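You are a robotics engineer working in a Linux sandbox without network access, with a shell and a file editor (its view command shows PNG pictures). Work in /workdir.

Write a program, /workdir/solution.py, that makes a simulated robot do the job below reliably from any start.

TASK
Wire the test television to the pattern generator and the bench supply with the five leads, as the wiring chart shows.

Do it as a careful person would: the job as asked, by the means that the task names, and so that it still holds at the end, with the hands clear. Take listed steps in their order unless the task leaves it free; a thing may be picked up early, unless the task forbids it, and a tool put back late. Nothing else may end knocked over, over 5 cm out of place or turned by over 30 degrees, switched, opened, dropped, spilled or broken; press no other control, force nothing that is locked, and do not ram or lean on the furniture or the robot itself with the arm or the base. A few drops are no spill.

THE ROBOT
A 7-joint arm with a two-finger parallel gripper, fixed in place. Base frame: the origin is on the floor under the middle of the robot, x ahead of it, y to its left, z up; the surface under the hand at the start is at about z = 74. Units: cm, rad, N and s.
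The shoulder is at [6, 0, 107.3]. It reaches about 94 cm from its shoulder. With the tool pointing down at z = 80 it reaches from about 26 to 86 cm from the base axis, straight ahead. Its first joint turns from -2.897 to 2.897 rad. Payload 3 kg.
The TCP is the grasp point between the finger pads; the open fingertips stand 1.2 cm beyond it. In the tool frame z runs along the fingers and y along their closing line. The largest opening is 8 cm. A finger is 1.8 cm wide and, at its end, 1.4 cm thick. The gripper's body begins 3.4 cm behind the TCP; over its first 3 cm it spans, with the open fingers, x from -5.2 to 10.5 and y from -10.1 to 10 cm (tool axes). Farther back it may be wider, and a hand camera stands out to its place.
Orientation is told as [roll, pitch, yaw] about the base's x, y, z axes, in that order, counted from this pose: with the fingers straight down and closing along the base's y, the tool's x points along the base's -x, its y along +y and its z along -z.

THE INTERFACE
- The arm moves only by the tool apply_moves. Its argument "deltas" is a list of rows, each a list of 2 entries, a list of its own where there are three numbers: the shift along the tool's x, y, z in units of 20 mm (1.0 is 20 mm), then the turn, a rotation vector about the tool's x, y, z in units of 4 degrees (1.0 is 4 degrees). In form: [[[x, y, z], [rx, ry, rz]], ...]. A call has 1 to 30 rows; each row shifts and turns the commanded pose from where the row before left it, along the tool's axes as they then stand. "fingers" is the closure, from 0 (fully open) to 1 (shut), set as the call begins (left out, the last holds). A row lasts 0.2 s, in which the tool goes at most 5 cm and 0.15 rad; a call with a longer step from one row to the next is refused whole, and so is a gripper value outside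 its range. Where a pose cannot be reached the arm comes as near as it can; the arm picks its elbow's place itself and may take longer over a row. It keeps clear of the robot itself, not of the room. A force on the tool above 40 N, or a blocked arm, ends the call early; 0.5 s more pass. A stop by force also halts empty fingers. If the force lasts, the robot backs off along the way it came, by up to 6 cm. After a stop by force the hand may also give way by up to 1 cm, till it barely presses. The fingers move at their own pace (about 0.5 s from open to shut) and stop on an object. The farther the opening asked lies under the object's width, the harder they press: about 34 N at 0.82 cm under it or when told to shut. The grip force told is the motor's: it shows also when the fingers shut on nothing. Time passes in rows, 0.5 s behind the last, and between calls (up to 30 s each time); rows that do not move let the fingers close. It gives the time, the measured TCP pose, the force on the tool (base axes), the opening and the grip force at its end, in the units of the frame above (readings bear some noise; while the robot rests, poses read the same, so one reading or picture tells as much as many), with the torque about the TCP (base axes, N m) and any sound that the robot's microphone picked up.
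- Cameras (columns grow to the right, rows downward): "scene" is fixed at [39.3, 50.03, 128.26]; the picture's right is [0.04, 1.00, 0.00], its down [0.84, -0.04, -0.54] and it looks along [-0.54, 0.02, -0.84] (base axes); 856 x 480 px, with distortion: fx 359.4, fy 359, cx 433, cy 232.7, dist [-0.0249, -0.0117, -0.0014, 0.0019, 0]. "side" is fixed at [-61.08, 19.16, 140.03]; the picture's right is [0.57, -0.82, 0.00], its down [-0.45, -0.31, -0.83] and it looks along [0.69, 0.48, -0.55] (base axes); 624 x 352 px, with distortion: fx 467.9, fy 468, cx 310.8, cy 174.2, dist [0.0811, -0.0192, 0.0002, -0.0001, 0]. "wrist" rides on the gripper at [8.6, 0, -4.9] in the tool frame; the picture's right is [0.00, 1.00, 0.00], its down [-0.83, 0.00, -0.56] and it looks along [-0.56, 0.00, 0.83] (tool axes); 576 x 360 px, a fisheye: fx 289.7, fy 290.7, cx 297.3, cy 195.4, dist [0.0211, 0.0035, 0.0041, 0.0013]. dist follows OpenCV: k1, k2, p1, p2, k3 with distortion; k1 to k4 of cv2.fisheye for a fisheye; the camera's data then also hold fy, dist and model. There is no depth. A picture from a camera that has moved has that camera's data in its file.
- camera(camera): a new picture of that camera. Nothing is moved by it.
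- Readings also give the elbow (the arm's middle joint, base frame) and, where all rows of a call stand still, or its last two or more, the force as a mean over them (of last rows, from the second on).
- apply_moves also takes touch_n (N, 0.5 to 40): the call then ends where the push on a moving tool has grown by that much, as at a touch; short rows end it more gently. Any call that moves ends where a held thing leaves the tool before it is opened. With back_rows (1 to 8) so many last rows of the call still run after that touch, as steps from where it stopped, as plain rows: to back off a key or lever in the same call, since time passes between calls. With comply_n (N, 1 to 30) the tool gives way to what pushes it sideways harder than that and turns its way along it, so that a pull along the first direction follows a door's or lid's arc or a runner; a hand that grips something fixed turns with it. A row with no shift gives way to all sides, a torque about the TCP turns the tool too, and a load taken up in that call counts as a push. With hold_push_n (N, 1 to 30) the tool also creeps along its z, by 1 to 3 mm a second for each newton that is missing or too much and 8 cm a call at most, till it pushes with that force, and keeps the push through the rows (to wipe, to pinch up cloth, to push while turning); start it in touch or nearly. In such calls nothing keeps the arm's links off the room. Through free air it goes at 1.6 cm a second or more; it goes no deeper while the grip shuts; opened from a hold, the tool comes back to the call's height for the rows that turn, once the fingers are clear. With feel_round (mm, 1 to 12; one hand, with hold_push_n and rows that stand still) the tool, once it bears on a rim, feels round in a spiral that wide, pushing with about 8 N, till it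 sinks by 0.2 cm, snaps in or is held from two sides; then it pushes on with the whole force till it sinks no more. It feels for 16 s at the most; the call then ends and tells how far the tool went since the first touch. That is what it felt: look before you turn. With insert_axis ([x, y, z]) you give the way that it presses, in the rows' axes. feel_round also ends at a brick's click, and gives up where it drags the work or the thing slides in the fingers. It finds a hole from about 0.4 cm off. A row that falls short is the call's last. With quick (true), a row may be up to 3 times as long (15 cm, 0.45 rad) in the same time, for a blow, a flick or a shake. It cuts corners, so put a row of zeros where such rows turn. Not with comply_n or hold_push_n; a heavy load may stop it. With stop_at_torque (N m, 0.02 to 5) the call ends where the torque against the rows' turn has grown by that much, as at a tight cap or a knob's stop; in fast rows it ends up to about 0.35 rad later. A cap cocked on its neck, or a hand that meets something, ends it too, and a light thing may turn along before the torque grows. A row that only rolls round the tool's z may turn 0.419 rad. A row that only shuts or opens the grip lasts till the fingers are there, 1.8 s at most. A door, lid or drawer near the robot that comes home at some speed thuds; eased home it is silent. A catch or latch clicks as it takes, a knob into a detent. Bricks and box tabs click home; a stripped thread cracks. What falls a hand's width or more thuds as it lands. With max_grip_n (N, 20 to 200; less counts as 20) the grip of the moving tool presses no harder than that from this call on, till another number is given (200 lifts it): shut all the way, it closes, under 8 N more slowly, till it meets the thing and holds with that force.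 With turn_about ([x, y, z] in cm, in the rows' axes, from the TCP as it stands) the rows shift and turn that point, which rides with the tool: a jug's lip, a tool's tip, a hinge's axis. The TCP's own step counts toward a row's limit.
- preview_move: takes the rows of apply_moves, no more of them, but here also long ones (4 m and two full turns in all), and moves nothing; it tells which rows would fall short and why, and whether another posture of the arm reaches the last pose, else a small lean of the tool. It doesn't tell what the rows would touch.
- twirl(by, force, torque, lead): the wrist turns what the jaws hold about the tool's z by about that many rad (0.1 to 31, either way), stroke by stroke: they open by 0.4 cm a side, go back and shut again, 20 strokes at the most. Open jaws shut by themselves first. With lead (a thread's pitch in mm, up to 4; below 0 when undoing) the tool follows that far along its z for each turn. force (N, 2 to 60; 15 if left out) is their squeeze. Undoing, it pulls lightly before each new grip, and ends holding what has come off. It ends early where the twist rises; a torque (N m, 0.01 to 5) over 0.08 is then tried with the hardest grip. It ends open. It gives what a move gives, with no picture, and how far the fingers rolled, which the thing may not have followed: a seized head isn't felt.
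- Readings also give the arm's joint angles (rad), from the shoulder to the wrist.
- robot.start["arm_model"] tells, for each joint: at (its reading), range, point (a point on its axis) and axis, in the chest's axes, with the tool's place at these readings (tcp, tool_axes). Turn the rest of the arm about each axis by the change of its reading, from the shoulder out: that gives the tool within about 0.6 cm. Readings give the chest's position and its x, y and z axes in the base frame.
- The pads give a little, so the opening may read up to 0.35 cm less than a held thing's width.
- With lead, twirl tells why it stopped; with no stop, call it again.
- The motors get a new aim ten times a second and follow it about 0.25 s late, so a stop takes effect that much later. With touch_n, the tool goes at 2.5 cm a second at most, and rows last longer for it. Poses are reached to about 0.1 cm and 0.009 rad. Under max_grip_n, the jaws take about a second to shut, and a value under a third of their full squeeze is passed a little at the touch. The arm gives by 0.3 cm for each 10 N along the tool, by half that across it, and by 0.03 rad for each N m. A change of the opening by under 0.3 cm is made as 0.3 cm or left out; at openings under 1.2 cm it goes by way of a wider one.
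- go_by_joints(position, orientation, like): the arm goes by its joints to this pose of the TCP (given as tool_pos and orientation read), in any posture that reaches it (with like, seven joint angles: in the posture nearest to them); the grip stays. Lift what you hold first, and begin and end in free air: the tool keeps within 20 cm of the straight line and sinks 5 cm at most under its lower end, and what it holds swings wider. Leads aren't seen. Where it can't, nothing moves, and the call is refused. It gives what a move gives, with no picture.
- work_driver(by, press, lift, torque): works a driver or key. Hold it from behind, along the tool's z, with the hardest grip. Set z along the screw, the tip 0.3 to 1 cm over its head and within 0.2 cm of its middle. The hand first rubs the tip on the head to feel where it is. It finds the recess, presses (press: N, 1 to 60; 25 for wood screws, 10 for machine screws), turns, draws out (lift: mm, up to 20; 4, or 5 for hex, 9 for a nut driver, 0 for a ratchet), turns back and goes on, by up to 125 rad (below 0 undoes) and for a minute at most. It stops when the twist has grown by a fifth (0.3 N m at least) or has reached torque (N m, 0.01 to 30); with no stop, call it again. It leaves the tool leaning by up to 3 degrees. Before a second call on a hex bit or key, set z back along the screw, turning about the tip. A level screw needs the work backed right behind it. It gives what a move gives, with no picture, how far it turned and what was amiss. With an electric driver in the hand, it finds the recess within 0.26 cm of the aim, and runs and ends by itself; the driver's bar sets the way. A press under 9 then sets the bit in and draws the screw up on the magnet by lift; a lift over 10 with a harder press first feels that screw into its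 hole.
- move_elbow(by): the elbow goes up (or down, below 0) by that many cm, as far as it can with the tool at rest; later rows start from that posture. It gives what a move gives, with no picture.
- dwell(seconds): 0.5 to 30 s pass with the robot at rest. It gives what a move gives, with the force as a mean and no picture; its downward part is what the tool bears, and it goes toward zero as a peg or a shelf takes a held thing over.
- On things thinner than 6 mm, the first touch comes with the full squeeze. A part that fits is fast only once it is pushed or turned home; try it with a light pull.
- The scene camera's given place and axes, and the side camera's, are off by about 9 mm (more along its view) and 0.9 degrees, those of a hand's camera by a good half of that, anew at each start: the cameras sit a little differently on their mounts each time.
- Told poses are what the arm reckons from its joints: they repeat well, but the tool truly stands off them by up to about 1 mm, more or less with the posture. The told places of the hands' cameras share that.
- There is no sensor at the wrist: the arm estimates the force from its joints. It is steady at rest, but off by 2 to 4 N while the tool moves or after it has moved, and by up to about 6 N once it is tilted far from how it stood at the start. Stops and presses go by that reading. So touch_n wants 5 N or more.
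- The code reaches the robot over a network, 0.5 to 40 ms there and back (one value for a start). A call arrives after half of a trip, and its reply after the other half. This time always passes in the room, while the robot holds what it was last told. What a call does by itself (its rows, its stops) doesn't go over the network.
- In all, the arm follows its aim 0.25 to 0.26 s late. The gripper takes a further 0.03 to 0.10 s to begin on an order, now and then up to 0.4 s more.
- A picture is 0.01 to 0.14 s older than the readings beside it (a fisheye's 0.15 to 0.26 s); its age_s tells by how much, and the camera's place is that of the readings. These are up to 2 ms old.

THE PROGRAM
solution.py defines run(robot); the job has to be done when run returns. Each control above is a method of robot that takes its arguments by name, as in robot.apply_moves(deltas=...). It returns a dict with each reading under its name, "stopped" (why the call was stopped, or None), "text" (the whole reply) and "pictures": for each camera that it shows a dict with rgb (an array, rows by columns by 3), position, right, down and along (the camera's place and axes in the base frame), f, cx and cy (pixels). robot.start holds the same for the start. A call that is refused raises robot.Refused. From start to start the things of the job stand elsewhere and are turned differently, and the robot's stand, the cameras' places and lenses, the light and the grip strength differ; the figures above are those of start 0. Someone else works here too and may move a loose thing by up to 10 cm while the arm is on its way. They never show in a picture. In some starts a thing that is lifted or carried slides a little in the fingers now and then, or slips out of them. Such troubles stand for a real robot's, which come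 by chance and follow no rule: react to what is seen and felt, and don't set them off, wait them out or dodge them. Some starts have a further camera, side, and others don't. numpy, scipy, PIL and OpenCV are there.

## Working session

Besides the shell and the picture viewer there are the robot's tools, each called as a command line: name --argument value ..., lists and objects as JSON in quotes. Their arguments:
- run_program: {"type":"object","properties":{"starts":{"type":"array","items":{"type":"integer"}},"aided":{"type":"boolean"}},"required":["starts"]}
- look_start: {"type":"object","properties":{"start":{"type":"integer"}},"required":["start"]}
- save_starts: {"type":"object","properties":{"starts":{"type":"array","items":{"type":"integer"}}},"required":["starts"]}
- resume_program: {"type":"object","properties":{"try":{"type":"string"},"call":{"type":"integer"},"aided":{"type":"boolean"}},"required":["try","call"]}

Start 0 reads:
clock: 0.0
tool_pos: [15.91, 34.27, 108.74]
orientation: [0.0, 0.0, 0.0]
force: [0.0, 0.0, 0.0]
wrist_torque: [0.0, 0.0, 0.0]
finger_gap: 7.99
finger_force: 0.2
joint angles: [1.267, -0.614, 0.021, 2.613, 0.012, 1.143, 1.278]
elbow: [2.38, -10.89, 137.89]
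chest position: [0.01, -0.0, 107.3]
chest axes: [[1.0, 0.0, 0.0], [0.0, 1.0, 0.0], [0.0, 0.0, 1.0]]
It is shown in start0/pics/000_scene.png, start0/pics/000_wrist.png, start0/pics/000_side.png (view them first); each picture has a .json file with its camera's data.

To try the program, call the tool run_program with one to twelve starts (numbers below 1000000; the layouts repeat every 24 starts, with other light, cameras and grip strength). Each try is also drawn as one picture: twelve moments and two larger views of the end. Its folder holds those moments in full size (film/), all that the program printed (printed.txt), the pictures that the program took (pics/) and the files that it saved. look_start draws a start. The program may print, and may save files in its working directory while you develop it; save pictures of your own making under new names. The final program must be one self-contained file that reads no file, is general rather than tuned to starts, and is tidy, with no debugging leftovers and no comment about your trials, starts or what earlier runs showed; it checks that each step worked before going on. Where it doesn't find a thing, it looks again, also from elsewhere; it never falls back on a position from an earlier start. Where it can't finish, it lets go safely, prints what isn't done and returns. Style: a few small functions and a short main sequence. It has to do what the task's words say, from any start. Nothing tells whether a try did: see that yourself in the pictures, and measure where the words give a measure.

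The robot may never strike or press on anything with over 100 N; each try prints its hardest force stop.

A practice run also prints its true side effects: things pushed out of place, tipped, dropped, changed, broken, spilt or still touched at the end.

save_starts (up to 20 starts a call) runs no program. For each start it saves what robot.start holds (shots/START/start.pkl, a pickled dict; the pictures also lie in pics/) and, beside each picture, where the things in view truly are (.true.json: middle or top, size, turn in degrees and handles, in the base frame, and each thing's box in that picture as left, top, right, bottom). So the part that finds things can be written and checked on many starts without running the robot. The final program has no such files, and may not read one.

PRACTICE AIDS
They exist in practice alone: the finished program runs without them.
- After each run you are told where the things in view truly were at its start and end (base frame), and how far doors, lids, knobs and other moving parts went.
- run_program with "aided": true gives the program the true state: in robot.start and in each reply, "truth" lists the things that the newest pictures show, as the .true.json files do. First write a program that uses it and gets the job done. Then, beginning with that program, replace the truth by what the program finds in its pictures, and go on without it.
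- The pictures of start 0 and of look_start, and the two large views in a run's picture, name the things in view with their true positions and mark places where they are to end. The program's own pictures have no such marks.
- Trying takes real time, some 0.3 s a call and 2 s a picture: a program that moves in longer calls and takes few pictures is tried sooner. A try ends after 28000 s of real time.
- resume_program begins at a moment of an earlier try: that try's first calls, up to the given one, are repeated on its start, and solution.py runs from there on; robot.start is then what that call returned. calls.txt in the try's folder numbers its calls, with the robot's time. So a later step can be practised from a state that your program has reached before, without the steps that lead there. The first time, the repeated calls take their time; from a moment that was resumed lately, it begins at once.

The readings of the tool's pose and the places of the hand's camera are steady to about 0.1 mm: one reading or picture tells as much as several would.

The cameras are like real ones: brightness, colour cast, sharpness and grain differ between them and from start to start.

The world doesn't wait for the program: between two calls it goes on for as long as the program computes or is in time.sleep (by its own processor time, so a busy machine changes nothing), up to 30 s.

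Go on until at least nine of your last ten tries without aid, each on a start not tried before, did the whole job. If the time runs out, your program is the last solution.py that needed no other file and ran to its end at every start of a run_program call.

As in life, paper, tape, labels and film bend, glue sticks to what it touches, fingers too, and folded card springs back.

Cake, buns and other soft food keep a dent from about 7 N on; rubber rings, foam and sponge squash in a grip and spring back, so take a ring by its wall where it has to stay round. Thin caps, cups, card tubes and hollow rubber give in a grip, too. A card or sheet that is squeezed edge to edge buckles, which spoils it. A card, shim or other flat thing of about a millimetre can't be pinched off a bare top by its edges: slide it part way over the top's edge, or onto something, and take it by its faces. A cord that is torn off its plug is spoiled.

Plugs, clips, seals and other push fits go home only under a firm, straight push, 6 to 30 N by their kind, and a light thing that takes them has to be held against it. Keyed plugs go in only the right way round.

```bash
cd /workdir; ls -laR . | head -50; nproc; free -g; python3 -V; python3 -c "import cv2, numpy, scipy; print(cv2.__version__, numpy.__version__, scipy.__version__)"; pip list 2>/dev/null
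```

```text
.:
total 16
drwxr-xr-x  4 agent agent 4096 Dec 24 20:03 .
drwxr-xr-x 22 root  root  4096 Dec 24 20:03 ..
drwxr-xr-x  2 agent agent 4096 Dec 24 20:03 pics
drwxr-xr-x  3 agent agent 4096 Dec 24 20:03 start0

./pics:
total 8
drwxr-xr-x 2 agent agent 4096 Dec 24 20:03 .
drwxr-xr-x 4 agent agent 4096 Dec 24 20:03 ..

./start0:
total 12
drwxr-xr-x 3 agent agent 4096 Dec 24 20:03 .
drwxr-xr-x 4 agent agent 4096 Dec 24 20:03 ..
drwxr-xr-x 2 agent agent 4096 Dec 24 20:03 pics

./start0/pics:
total 1272
drwxr-xr-x 2 agent agent   4096 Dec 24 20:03 .
drwxr-xr-x 3 agent agent   4096 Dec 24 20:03 ..
-rw-r--r-- 1 agent agent    274 Jan  1  1970 000_scene.json
-rw-r--r-- 1 agent agent 635662 Jan  1  1970 000_scene.png
-rw-r--r-- 1 agent agent    275 Jan  1  1970 000_side.json
-rw-r--r-- 1 agent agent 328685 Jan  1  1970 000_side.png
-rw-r--r-- 1 agent agent    268 Jan  1  1970 000_wrist.json
-rw-r--r-- 1 agent agent 307799 Jan  1  1970 000_wrist.png
2
               total        used        free      shared  buff/cache   available
Mem:               3           0           3           0           0           3
Swap:              0           0           0
Python 3.13.15
4.12.0 2.3.5 1.16.1
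```

View /workdir/start0/pics/000_scene.png

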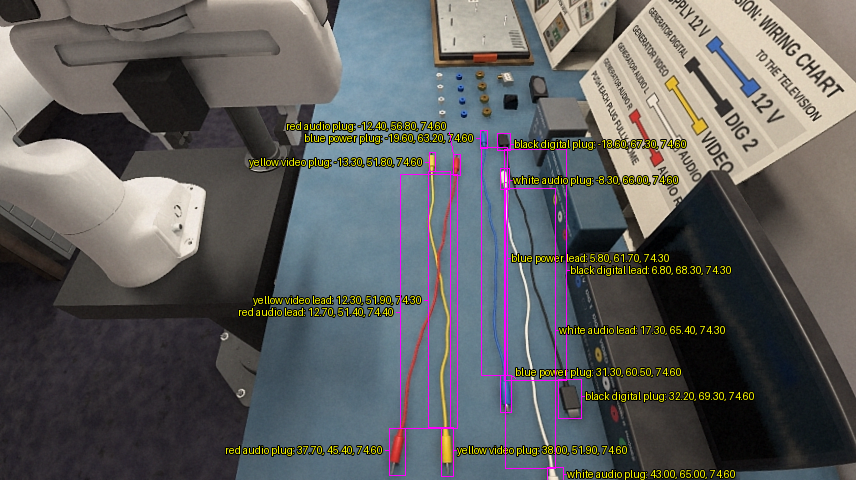

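View /workdir/start0/pics/000_wrist.png

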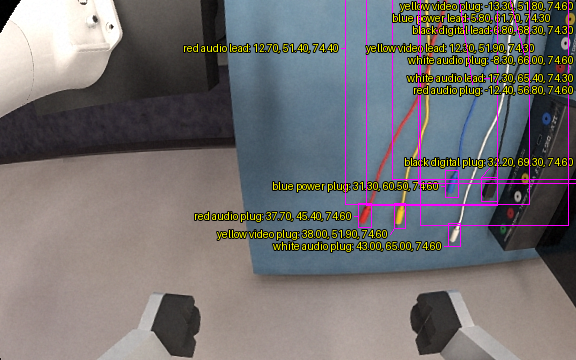

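View /workdir/start0/pics/000_side.png

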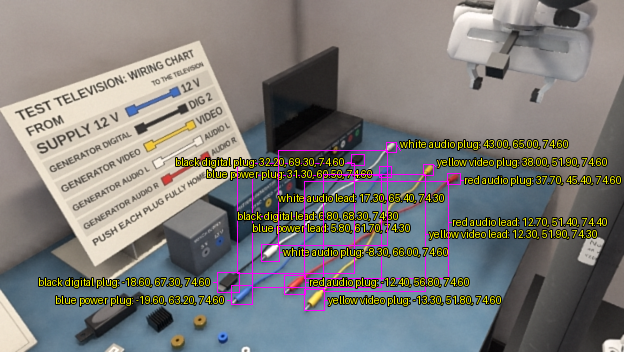

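save_starts --starts '[0,1,2,3,4,5,6,7,8,9,10,11]'

```text
shots/0: start.pkl, pics/000_scene.true.json, pics/000_wrist.true.json, pics/000_side.true.json
shots/1: start.pkl, pics/000_scene.true.json, pics/000_wrist.true.json, pics/000_side.true.json
shots/2: start.pkl, pics/000_scene.true.json, pics/000_wrist.true.json, pics/000_side.true.json
shots/3: start.pkl, pics/000_scene.true.json, pics/000_wrist.true.json, pics/000_side.true.json
shots/4: start.pkl, pics/000_scene.true.json, pics/000_wrist.true.json, pics/000_side.true.json
shots/5: start.pkl, pics/000_scene.true.json, pics/000_wrist.true.json, pics/000_side.true.json
shots/6: start.pkl, pics/000_scene.true.json, pics/000_wrist.true.json, pics/000_side.true.json
shots/7: start.pkl, pics/000_scene.true.json, pics/000_wrist.true.json, pics/000_side.true.json
shots/8: start.pkl, pics/000_scene.true.json, pics/000_wrist.true.json, pics/000_side.true.json
shots/9: start.pkl, pics/000_scene.true.json, pics/000_wrist.true.json, pics/000_side.true.json
shots/10: start.pkl, pics/000_scene.true.json, pics/000_wrist.true.json, pics/000_side.true.json
shots/11: start.pkl, pics/000_scene.true.json, pics/000_wrist.true.json, pics/000_side.true.json
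```

```bash
cd /workdir; cat start0/pics/*.json; ls -R shots | head -40; ls pics | head
```

```text
{"position": [39.3, 50.03, 128.26], "right": [0.0421, 0.9991, 0.0], "down": [0.8388, -0.0354, -0.5433], "along": [-0.5428, 0.0229, -0.8396], "f": 359.4, "cx": 433.0, "cy": 232.7, "fy": 359.0, "dist": [-0.0249, -0.0117, -0.0014, 0.0019, 0], "model": "radial", "age_s": 0.084}{"position": [-61.08, 19.16, 140.03], "right": [0.5705, -0.8213, 0.0], "down": [-0.4519, -0.3139, -0.835], "along": [0.6858, 0.4764, -0.5503], "f": 467.9, "cx": 310.8, "cy": 174.2, "fy": 468.0, "dist": [0.0811, -0.0192, 0.0002, -0.0001, 0], "model": "radial", "age_s": 0.093}{"position": [7.36, 34.33, 113.67], "right": [0.001, 1.0, -0.0009], "down": [0.8277, -0.0004, 0.5612], "along": [0.5612, -0.0014, -0.8277], "f": 289.7, "cx": 297.3, "cy": 195.4, "fy": 290.7, "dist": [0.0211, 0.0035, 0.0041, 0.0013], "model": "fisheye", "age_s": 0.185}shots:
0
1
10
11
2
3
4
5
6
7
8
9

shots/0:
pics
start.pkl

shots/0/pics:
000_scene.json
000_scene.png
000_scene.true.json
000_side.json
000_side.png
000_side.true.json
000_wrist.json
000_wrist.png
000_wrist.true.json

shots/1:
pics
start.pkl

shots/1/pics:
000_scene.json
000_scene.png
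000_scene.true.json
000_side.json
000_side.png
000_side.true.json
```

save_starts --starts '[12,13,14,15,16,17,18,19,20,21,22,23]'

```text
shots/12: start.pkl, pics/000_scene.true.json, pics/000_wrist.true.json, pics/000_side.true.json
shots/13: start.pkl, pics/000_scene.true.json, pics/000_wrist.true.json, pics/000_side.true.json
shots/14: start.pkl, pics/000_scene.true.json, pics/000_wrist.true.json, pics/000_side.true.json
shots/15: start.pkl, pics/000_scene.true.json, pics/000_wrist.true.json, pics/000_side.true.json
shots/16: start.pkl, pics/000_scene.true.json, pics/000_wrist.true.json, pics/000_side.true.json
shots/17: start.pkl, pics/000_scene.true.json, pics/000_wrist.true.json, pics/000_side.true.json
shots/18: start.pkl, pics/000_scene.true.json, pics/000_wrist.true.json, pics/000_side.true.json
shots/19: start.pkl, pics/000_scene.true.json, pics/000_wrist.true.json, pics/000_side.true.json
shots/20: start.pkl, pics/000_scene.true.json, pics/000_wrist.true.json, pics/000_side.true.json
shots/21: start.pkl, pics/000_scene.true.json, pics/000_wrist.true.json, pics/000_side.true.json
shots/22: start.pkl, pics/000_scene.true.json, pics/000_wrist.true.json, pics/000_side.true.json
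shots/23: start.pkl, pics/000_scene.true.json, pics/000_wrist.true.json, pics/000_side.true.json
```

```bash
cd /workdir; cat shots/0/pics/000_scene.true.json; echo; python3 -c "
import pickle
s=pickle.load(open('shots/0/start.pkl','rb'))
for k,v in s.items():
    if k=='pictures':
        for c,p in v.items():
            print(c,{a:(b.shape if a=='rgb' else b) for a,b in p.items()})
    else: print(k,':',v)
"
```

```text
{"time_s": 0.0, "things": [{"name": "blue power lead", "centre": [5.8, 61.7, 74.3], "corners": [[29.0, 60.6, 74.6], [29.0, 60.6, 74.6], [-17.4, 63.1, 74.6], [-17.4, 63.1, 74.6]], "top_z": 74.6, "box": [481, 147, 507, 375]}, {"name": "blue power plug", "centre": [-19.6, 63.2, 74.6], "size": [1.3, 1.3, 5.0], "yaw": 87.0, "tilt": 90, "foot_top_z": [73.9, 75.4], "box": [480, 130, 487, 148]}, {"name": "blue power plug", "centre": [31.3, 60.5, 74.6], "size": [1.3, 1.3, 5.0], "yaw": -93.0, "tilt": 90, "foot_top_z": [73.9, 75.4], "box": [500, 375, 511, 412]}, {"name": "black digital lead", "centre": [6.8, 68.3, 74.3], "corners": [[-16.4, 67.4, 74.6], [30.0, 69.2, 74.6], [30.0, 69.2, 74.6], [-16.4, 67.4, 74.6]], "top_z": 74.6, "box": [504, 149, 566, 380]}, {"name": "black digital plug", "centre": [-18.6, 67.3, 74.6], "size": [2.1, 1.3, 4.9], "yaw": 92.0, "tilt": 90, "foot_top_z": [74.0, 75.3], "box": [497, 133, 510, 150]}, {"name": "black digital plug", "centre": [32.2, 69.3, 74.6], "size": [2.1, 1.3, 4.9], "yaw": -88.0, "tilt": 90, "foot_top_z": [74.0, 75.3], "box": [558, 379, 581, 418]}, {"name": "yellow video lead", "centre": [12.3, 51.9, 74.3], "corners": [[-10.8, 51.7, 74.6], [35.5, 51.9, 74.6], [35.5, 51.9, 74.6], [-10.8, 51.7, 74.6]], "top_z": 74.6, "box": [428, 171, 450, 427]}, {"name": "yellow video plug", "centre": [-13.3, 51.8, 74.6], "size": [1.3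, 1.3, 5.4], "yaw": 89.0, "tilt": 90, "foot_top_z": [74.0, 75.3], "box": [429, 152, 435, 171]}, {"name": "yellow video plug", "centre": [38.0, 51.9, 74.6], "size": [1.3, 1.3, 5.4], "yaw": -90.0, "tilt": 90, "foot_top_z": [74.0, 75.3], "box": [441, 427, 453, 476]}, {"name": "white audio lead", "centre": [17.3, 65.4, 74.3], "corners": [[-5.8, 66.0, 74.6], [40.5, 65.1, 74.6], [40.5, 65.1, 74.6], [-5.8, 66.0, 74.6]], "top_z": 74.6, "box": [505, 188, 555, 468]}, {"name": "white audio plug", "centre": [-8.3, 66.0, 74.6], "size": [1.3, 1.3, 5.4], "yaw": 89.0, "tilt": 90, "foot_top_z": [73.9, 75.4], "box": [500, 168, 509, 189]}, {"name": "white audio plug", "centre": [43.0, 65.0, 74.6], "size": [1.3, 1.3, 5.4], "yaw": -91.0, "tilt": 90, "foot_top_z": [73.9, 75.4], "box": [547, 467, 563, 519]}, {"name": "red audio lead", "centre": [12.7, 51.4, 74.4], "corners": [[35.3, 46.0, 74.6], [35.3, 46.0, 74.6], [-9.9, 56.4, 74.6], [-9.9, 56.4, 74.6]], "top_z": 74.6, "box": [400, 174, 457, 428]}, {"name": "red audio plug", "centre": [-12.4, 56.8, 74.6], "size": [1.3, 1.3, 5.4], "yaw": 83.0, "tilt": 90, "foot_top_z": [73.9, 75.4], "box": [453, 154, 460, 175]}, {"name": "red audio plug", "centre": [37.7, 45.4, 74.6], "size": [1.3, 1.3, 5.4], "yaw": -103.0, "tilt": 90, "foot_top_z": [73.9, 75.4], "box": [389, 428, 405, 475]}]}
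stopped : None
text : clock: 0.0
tool_pos: [15.91, 34.27, 108.74]
orientation: [0.0, 0.0, 0.0]
force: [0.0, 0.0, 0.0]
wrist_torque: [0.0, 0.0, 0.0]
finger_gap: 7.99
finger_force: 0.2
joint angles: [1.267, -0.614, 0.021, 2.613, 0.012, 1.143, 1.278]
elbow: [2.38, -10.89, 137.89]
chest position: [0.01, -0.0, 107.3]
chest axes: [[1.0, 0.0, 0.0], [0.0, 1.0, 0.0], [0.0, 0.0, 1.0]]
clock : 0.0
tool_pos : [15.91, 34.27, 108.74]
orientation : [0.0, 0.0, 0.0]
force : [0.0, 0.0, 0.0]
wrist_torque : [0.0, 0.0, 0.0]
finger_gap : 7.99
finger_force : 0.2
joint angles : [1.267, -0.614, 0.021, 2.613, 0.012, 1.143, 1.278]
elbow : [2.38, -10.89, 137.89]
chest position : [0.01, -0.0, 107.3]
chest axes : [[1.0, 0.0, 0.0], [0.0, 1.0, 0.0], [0.0, 0.0, 1.0]]
scene {'position': array([ 39.3 ,  50.03, 128.26]), 'right': array([0.0421, 0.9991, 0.    ]), 'down': array([ 0.8388, -0.0354, -0.5433]), 'along': array([-0.5428,  0.0229, -0.8396]), 'f': 359.4, 'cx': 433.0, 'cy': 232.7, 'fy': 359.0, 'dist': array([-0.0249, -0.0117, -0.0014,  0.0019,  0.    ]), 'model': 'radial', 'age_s': 0.084, 'rgb': (480, 856, 3)}
wrist {'position': array([  7.36,  34.33, 113.67]), 'right': array([ 1.e-03,  1.e+00, -9.e-04]), 'down': array([ 8.277e-01, -4.000e-04,  5.612e-01]), 'along': array([ 0.5612, -0.0014, -0.8277]), 'f': 289.7, 'cx': 297.3, 'cy': 195.4, 'fy': 290.7, 'dist': array([0.0211, 0.0035, 0.0041, 0.0013]), 'model': 'fisheye', 'age_s': 0.185, 'rgb': (360, 576, 3)}
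side {'position': array([-61.08,  19.16, 140.03]), 'right': array([ 0.5705, -0.8213,  0.    ]), 'down': array([-0.4519, -0.3139, -0.835 ]), 'along': array([ 0.6858,  0.4764, -0.5503]), 'f': 467.9, 'cx': 310.8, 'cy': 174.2, 'fy': 468.0, 'dist': array([ 0.0811, -0.0192,  0.0002, -0.0001,  0.    ]), 'model': 'radial', 'age_s': 0.093, 'rgb': (352, 624, 3)}
arm_model : {'at': [1.26659, -0.61418, 0.02042, 2.61311, 0.01292, 1.14302, 1.27758], 'range': [[-2.86234, 2.86234], [-1.72788, 1.72788], [-2.86234, 2.86234], [0.10472, 3.03687], [-2.86234, 2.86234], [-0.57596, 3.12414], [-3.64774, 2.07694]], 'point': [[6.0, 0.0, 0.0], [6.0, 0.0, 0.0], [0.54, -17.38, 25.82], [2.4, -10.89, 30.58], [13.38, 25.86, 22.14], [13.38, 25.86, 22.14], [15.92, 34.28, 11.43]], 'axis': [[0.0, 0.0, 1.0], [-0.9541, 0.2996, 0.0], [-0.1727, -0.5498, 0.8172], [-0.9589, 0.2837, -0.0117], [0.2627, 0.8709, -0.4152], [-0.9574, 0.2888, 0.0], [-0.0001, -0.0004, -1.0]], 'slides': [False, False, False, False, False, False, False], 'tcp': [15.92, 34.28, 1.43], 'tool_axes': [[-1.0, -0.0003, 0.0001], [-0.0003, 1.0, -0.0004], [-0.0001, -0.0004, -1.0]]}
```

```bash
cd /workdir; mkdir -p v; python3 -c "
import cv2, numpy as np
for cam,n in (('scene',6),('side',8)):
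  ims=[]
  for i in range(24):
    im=cv2.imread(f'shots/{i}/pics/000_{cam}.png')
    cv2.putText(im,str(i),(10,30),0,1,(0,255,0),2)
    ims.append(im)
  for k in range(0,24,n):
    g=ims[k:k+n]
    cv2.imwrite(f'v/{cam}_{k}.png',np.vstack([np.hstack(g[j:j+2]) for j in range(0,n,2)]))
"
python3 -c "
import pickle
for i in range(24):
    s=pickle.load(open(f'shots/{i}/start.pkl','rb'))
    print(i,s['tool_pos'],s['orientation'],s['joint angles'],s['chest position'],[ (c,s['pictures'][c]['position'].tolist()) for c in s['pictures'] if c!='wrist'] if 'pictures' in s else s.keys())
"
```

```text
0 [15.91, 34.27, 108.74] [0.0, 0.0, 0.0] [1.267, -0.614, 0.021, 2.613, 0.012, 1.143, 1.278] [0.01, -0.0, 107.3] [('scene', [39.3, 50.03, 128.26]), ('side', [-61.08, 19.16, 140.03])]
1 [38.22, 26.61, 102.05] [0.0, 0.0, 0.0] [0.688, -0.328, 0.002, 2.562, 0.0, 0.908, 0.689] [0.01, 0.01, 107.3] [('scene', [5.95, 64.5, 128.65]), ('side', [27.41, 31.64, 184.0])]
2 [36.49, 36.63, 105.43] [0.0, 0.0, 0.002] [0.873, -0.192, 0.003, 2.334, 0.0, 1.002, 0.874] [0.01, -0.0, 107.29] [('scene', [40.0, 64.28, 128.28]), ('side', [39.52, 27.16, 182.54])]
3 [28.84, 47.47, 104.34] [0.0, 0.0, 0.002] [1.091, -0.031, 0.031, 2.182, 0.002, 0.993, 1.121] [-0.01, -0.0, 107.3] [('scene', [39.89, 64.43, 128.2]), ('side', [49.14, 11.56, 178.77])]
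4 [5.39, 43.69, 108.26] [0.0, 0.0, -0.002] [1.101, -0.382, 0.449, 2.402, 0.182, 1.094, 1.436] [0.0, -0.01, 107.3] [('scene', [4.99, 65.26, 144.08]), ('side', [-75.29, 30.3, 107.17])]
5 [44.48, -2.9, 112.87] [0.0, 0.002, 0.0] [-0.038, -0.538, -0.033, 2.45, -0.017, 1.23, -0.059] [-0.02, 0.01, 107.3] [('scene', [40.88, 49.32, 128.7]), ('side', [2.79, 59.02, 107.19])]
6 [47.31, -6.26, 107.87] [0.0, 0.0, 0.0] [-0.119, -0.4, -0.03, 2.468, -0.012, 1.073, -0.14] [-0.0, -0.01, 107.3] [('scene', [39.56, 64.37, 144.31]), ('side', [58.1, 27.23, 184.55])]
7 [38.09, -24.16, 107.96] [0.0, 0.0, 0.0] [-0.26, -0.485, -0.354, 2.508, -0.182, 1.1, -0.492] [0.01, 0.01, 107.3] [('scene', [22.59, 64.01, 128.8]), ('side', [3.85, 57.87, 112.21])]
8 [41.5, 26.38, 109.38] [0.0, 0.0, 0.0] [0.621, -0.335, 0.017, 2.37, 0.005, 1.107, 0.634] [0.02, 0.01, 107.29] [('scene', [22.62, 64.29, 128.47]), ('side', [43.37, -19.33, 176.67])]
9 [43.79, 20.99, 107.43] [0.0, 0.0, 0.002] [0.473, -0.349, 0.033, 2.433, 0.012, 1.058, 0.496] [-0.0, 0.01, 107.29] [('scene', [23.04, 64.57, 128.74]), ('side', [27.02, 70.35, 107.76])]
10 [44.21, 7.25, 104.33] [0.0, 0.0, 0.0] [0.171, -0.456, 0.016, 2.609, 0.009, 0.986, 0.18] [0.01, -0.0, 107.29] [('scene', [6.1, 65.0, 128.69]), ('side', [32.86, 37.43, 181.51])]
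11 [14.33, 52.88, 103.39] [0.002, 0.0, 0.0] [1.405, 0.002, 0.009, 2.166, 0.0, 0.972, 1.414] [0.02, -0.01, 107.3] [('scene', [22.15, 64.81, 143.23]), ('side', [30.12, 10.57, 176.97])]
12 [43.58, -21.33, 102.59] [0.0, -0.002, -0.002] [0.264, -0.4, -0.757, 2.501, -0.33, 0.963, -0.258] [-0.01, -0.02, 107.31] [('scene', [40.0, 63.85, 128.79]), ('side', [35.37, 19.32, 176.07])]
13 [45.15, 26.34, 112.63] [0.0, 0.0, 0.0] [0.559, -0.265, 0.031, 2.217, 0.009, 1.19, 0.585] [0.01, 0.0, 107.29] [('scene', [5.88, 49.88, 128.42]), ('side', [15.1, 48.85, 177.0])]
14 [34.28, -34.27, 108.02] [0.004, 0.002, -0.004] [0.037, -0.482, -0.834, 2.37, -0.386, 1.143, -0.567] [0.0, 0.02, 107.31] [('scene', [6.1, 64.66, 128.77]), ('side', [33.06, 9.82, 176.58])]
15 [51.51, -6.49, 110.62] [0.002, -0.002, -0.002] [-0.117, -0.291, -0.024, 2.295, -0.007, 1.136, -0.136] [-0.01, 0.01, 107.32] [('scene', [6.15, 64.66, 128.9]), ('side', [9.58, 44.91, 139.23])]
16 [52.06, -2.13, 112.1] [0.0, 0.0, 0.002] [-0.016, -0.295, -0.028, 2.26, -0.009, 1.178, -0.04] [-0.01, 0.01, 107.3] [('scene', [5.45, 49.0, 128.67]), ('side', [20.77, 73.09, 108.78])]
17 [23.7, -35.62, 102.5] [0.0, -0.002, -0.003] [-1.089, -0.4, -0.019, 2.615, -0.007, 0.927, -1.1] [0.0, 0.0, 107.29] [('scene', [22.13, 63.93, 128.66]), ('side', [4.64, 55.73, 117.64])]
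18 [39.94, -14.56, 107.57] [-0.002, -0.002, 0.004] [-0.389, -0.562, -0.016, 2.606, -0.01, 1.094, -0.4] [0.0, -0.0, 107.3] [('scene', [40.68, -49.42, 128.43]), ('side', [38.73, -5.55, 182.28])]
19 [48.28, -6.4, 106.1] [-0.002, 0.0, 0.002] [-0.126, -0.351, -0.023, 2.47, -0.01, 1.021, -0.143] [-0.01, 0.01, 107.3] [('scene', [22.71, 64.45, 128.43]), ('side', [37.89, 23.69, 185.85])]
20 [45.02, 18.25, 102.66] [0.0, 0.0, 0.0] [0.436, -0.297, 0.0, 2.513, 0.0, 0.923, 0.436] [0.01, 0.0, 107.3] [('scene', [5.66, 49.89, 144.24]), ('side', [16.5, 72.63, 120.47])]
21 [43.01, 21.3, 107.61] [0.0, 0.0, 0.0] [0.515, -0.368, 0.007, 2.447, 0.002, 1.063, 0.52] [-0.01, -0.02, 107.29] [('scene', [22.51, 49.76, 144.19]), ('side', [38.35, 17.54, 183.1])]
22 [32.45, -36.07, 108.15] [0.0, 0.0, 0.0] [0.061, -0.517, -0.901, 2.358, -0.436, 1.161, -0.588] [-0.02, 0.01, 107.3] [('scene', [5.2, 48.87, 128.77]), ('side', [31.29, 44.71, 162.55])]
23 [18.55, 41.25, 102.72] [0.0, 0.0, 0.0] [1.276, -0.295, 0.0, 2.512, 0.0, 0.925, 1.276] [-0.01, -0.01, 107.31] [('scene', [39.83, 64.66, 144.11]), ('side', [40.61, 21.11, 184.78])]
```

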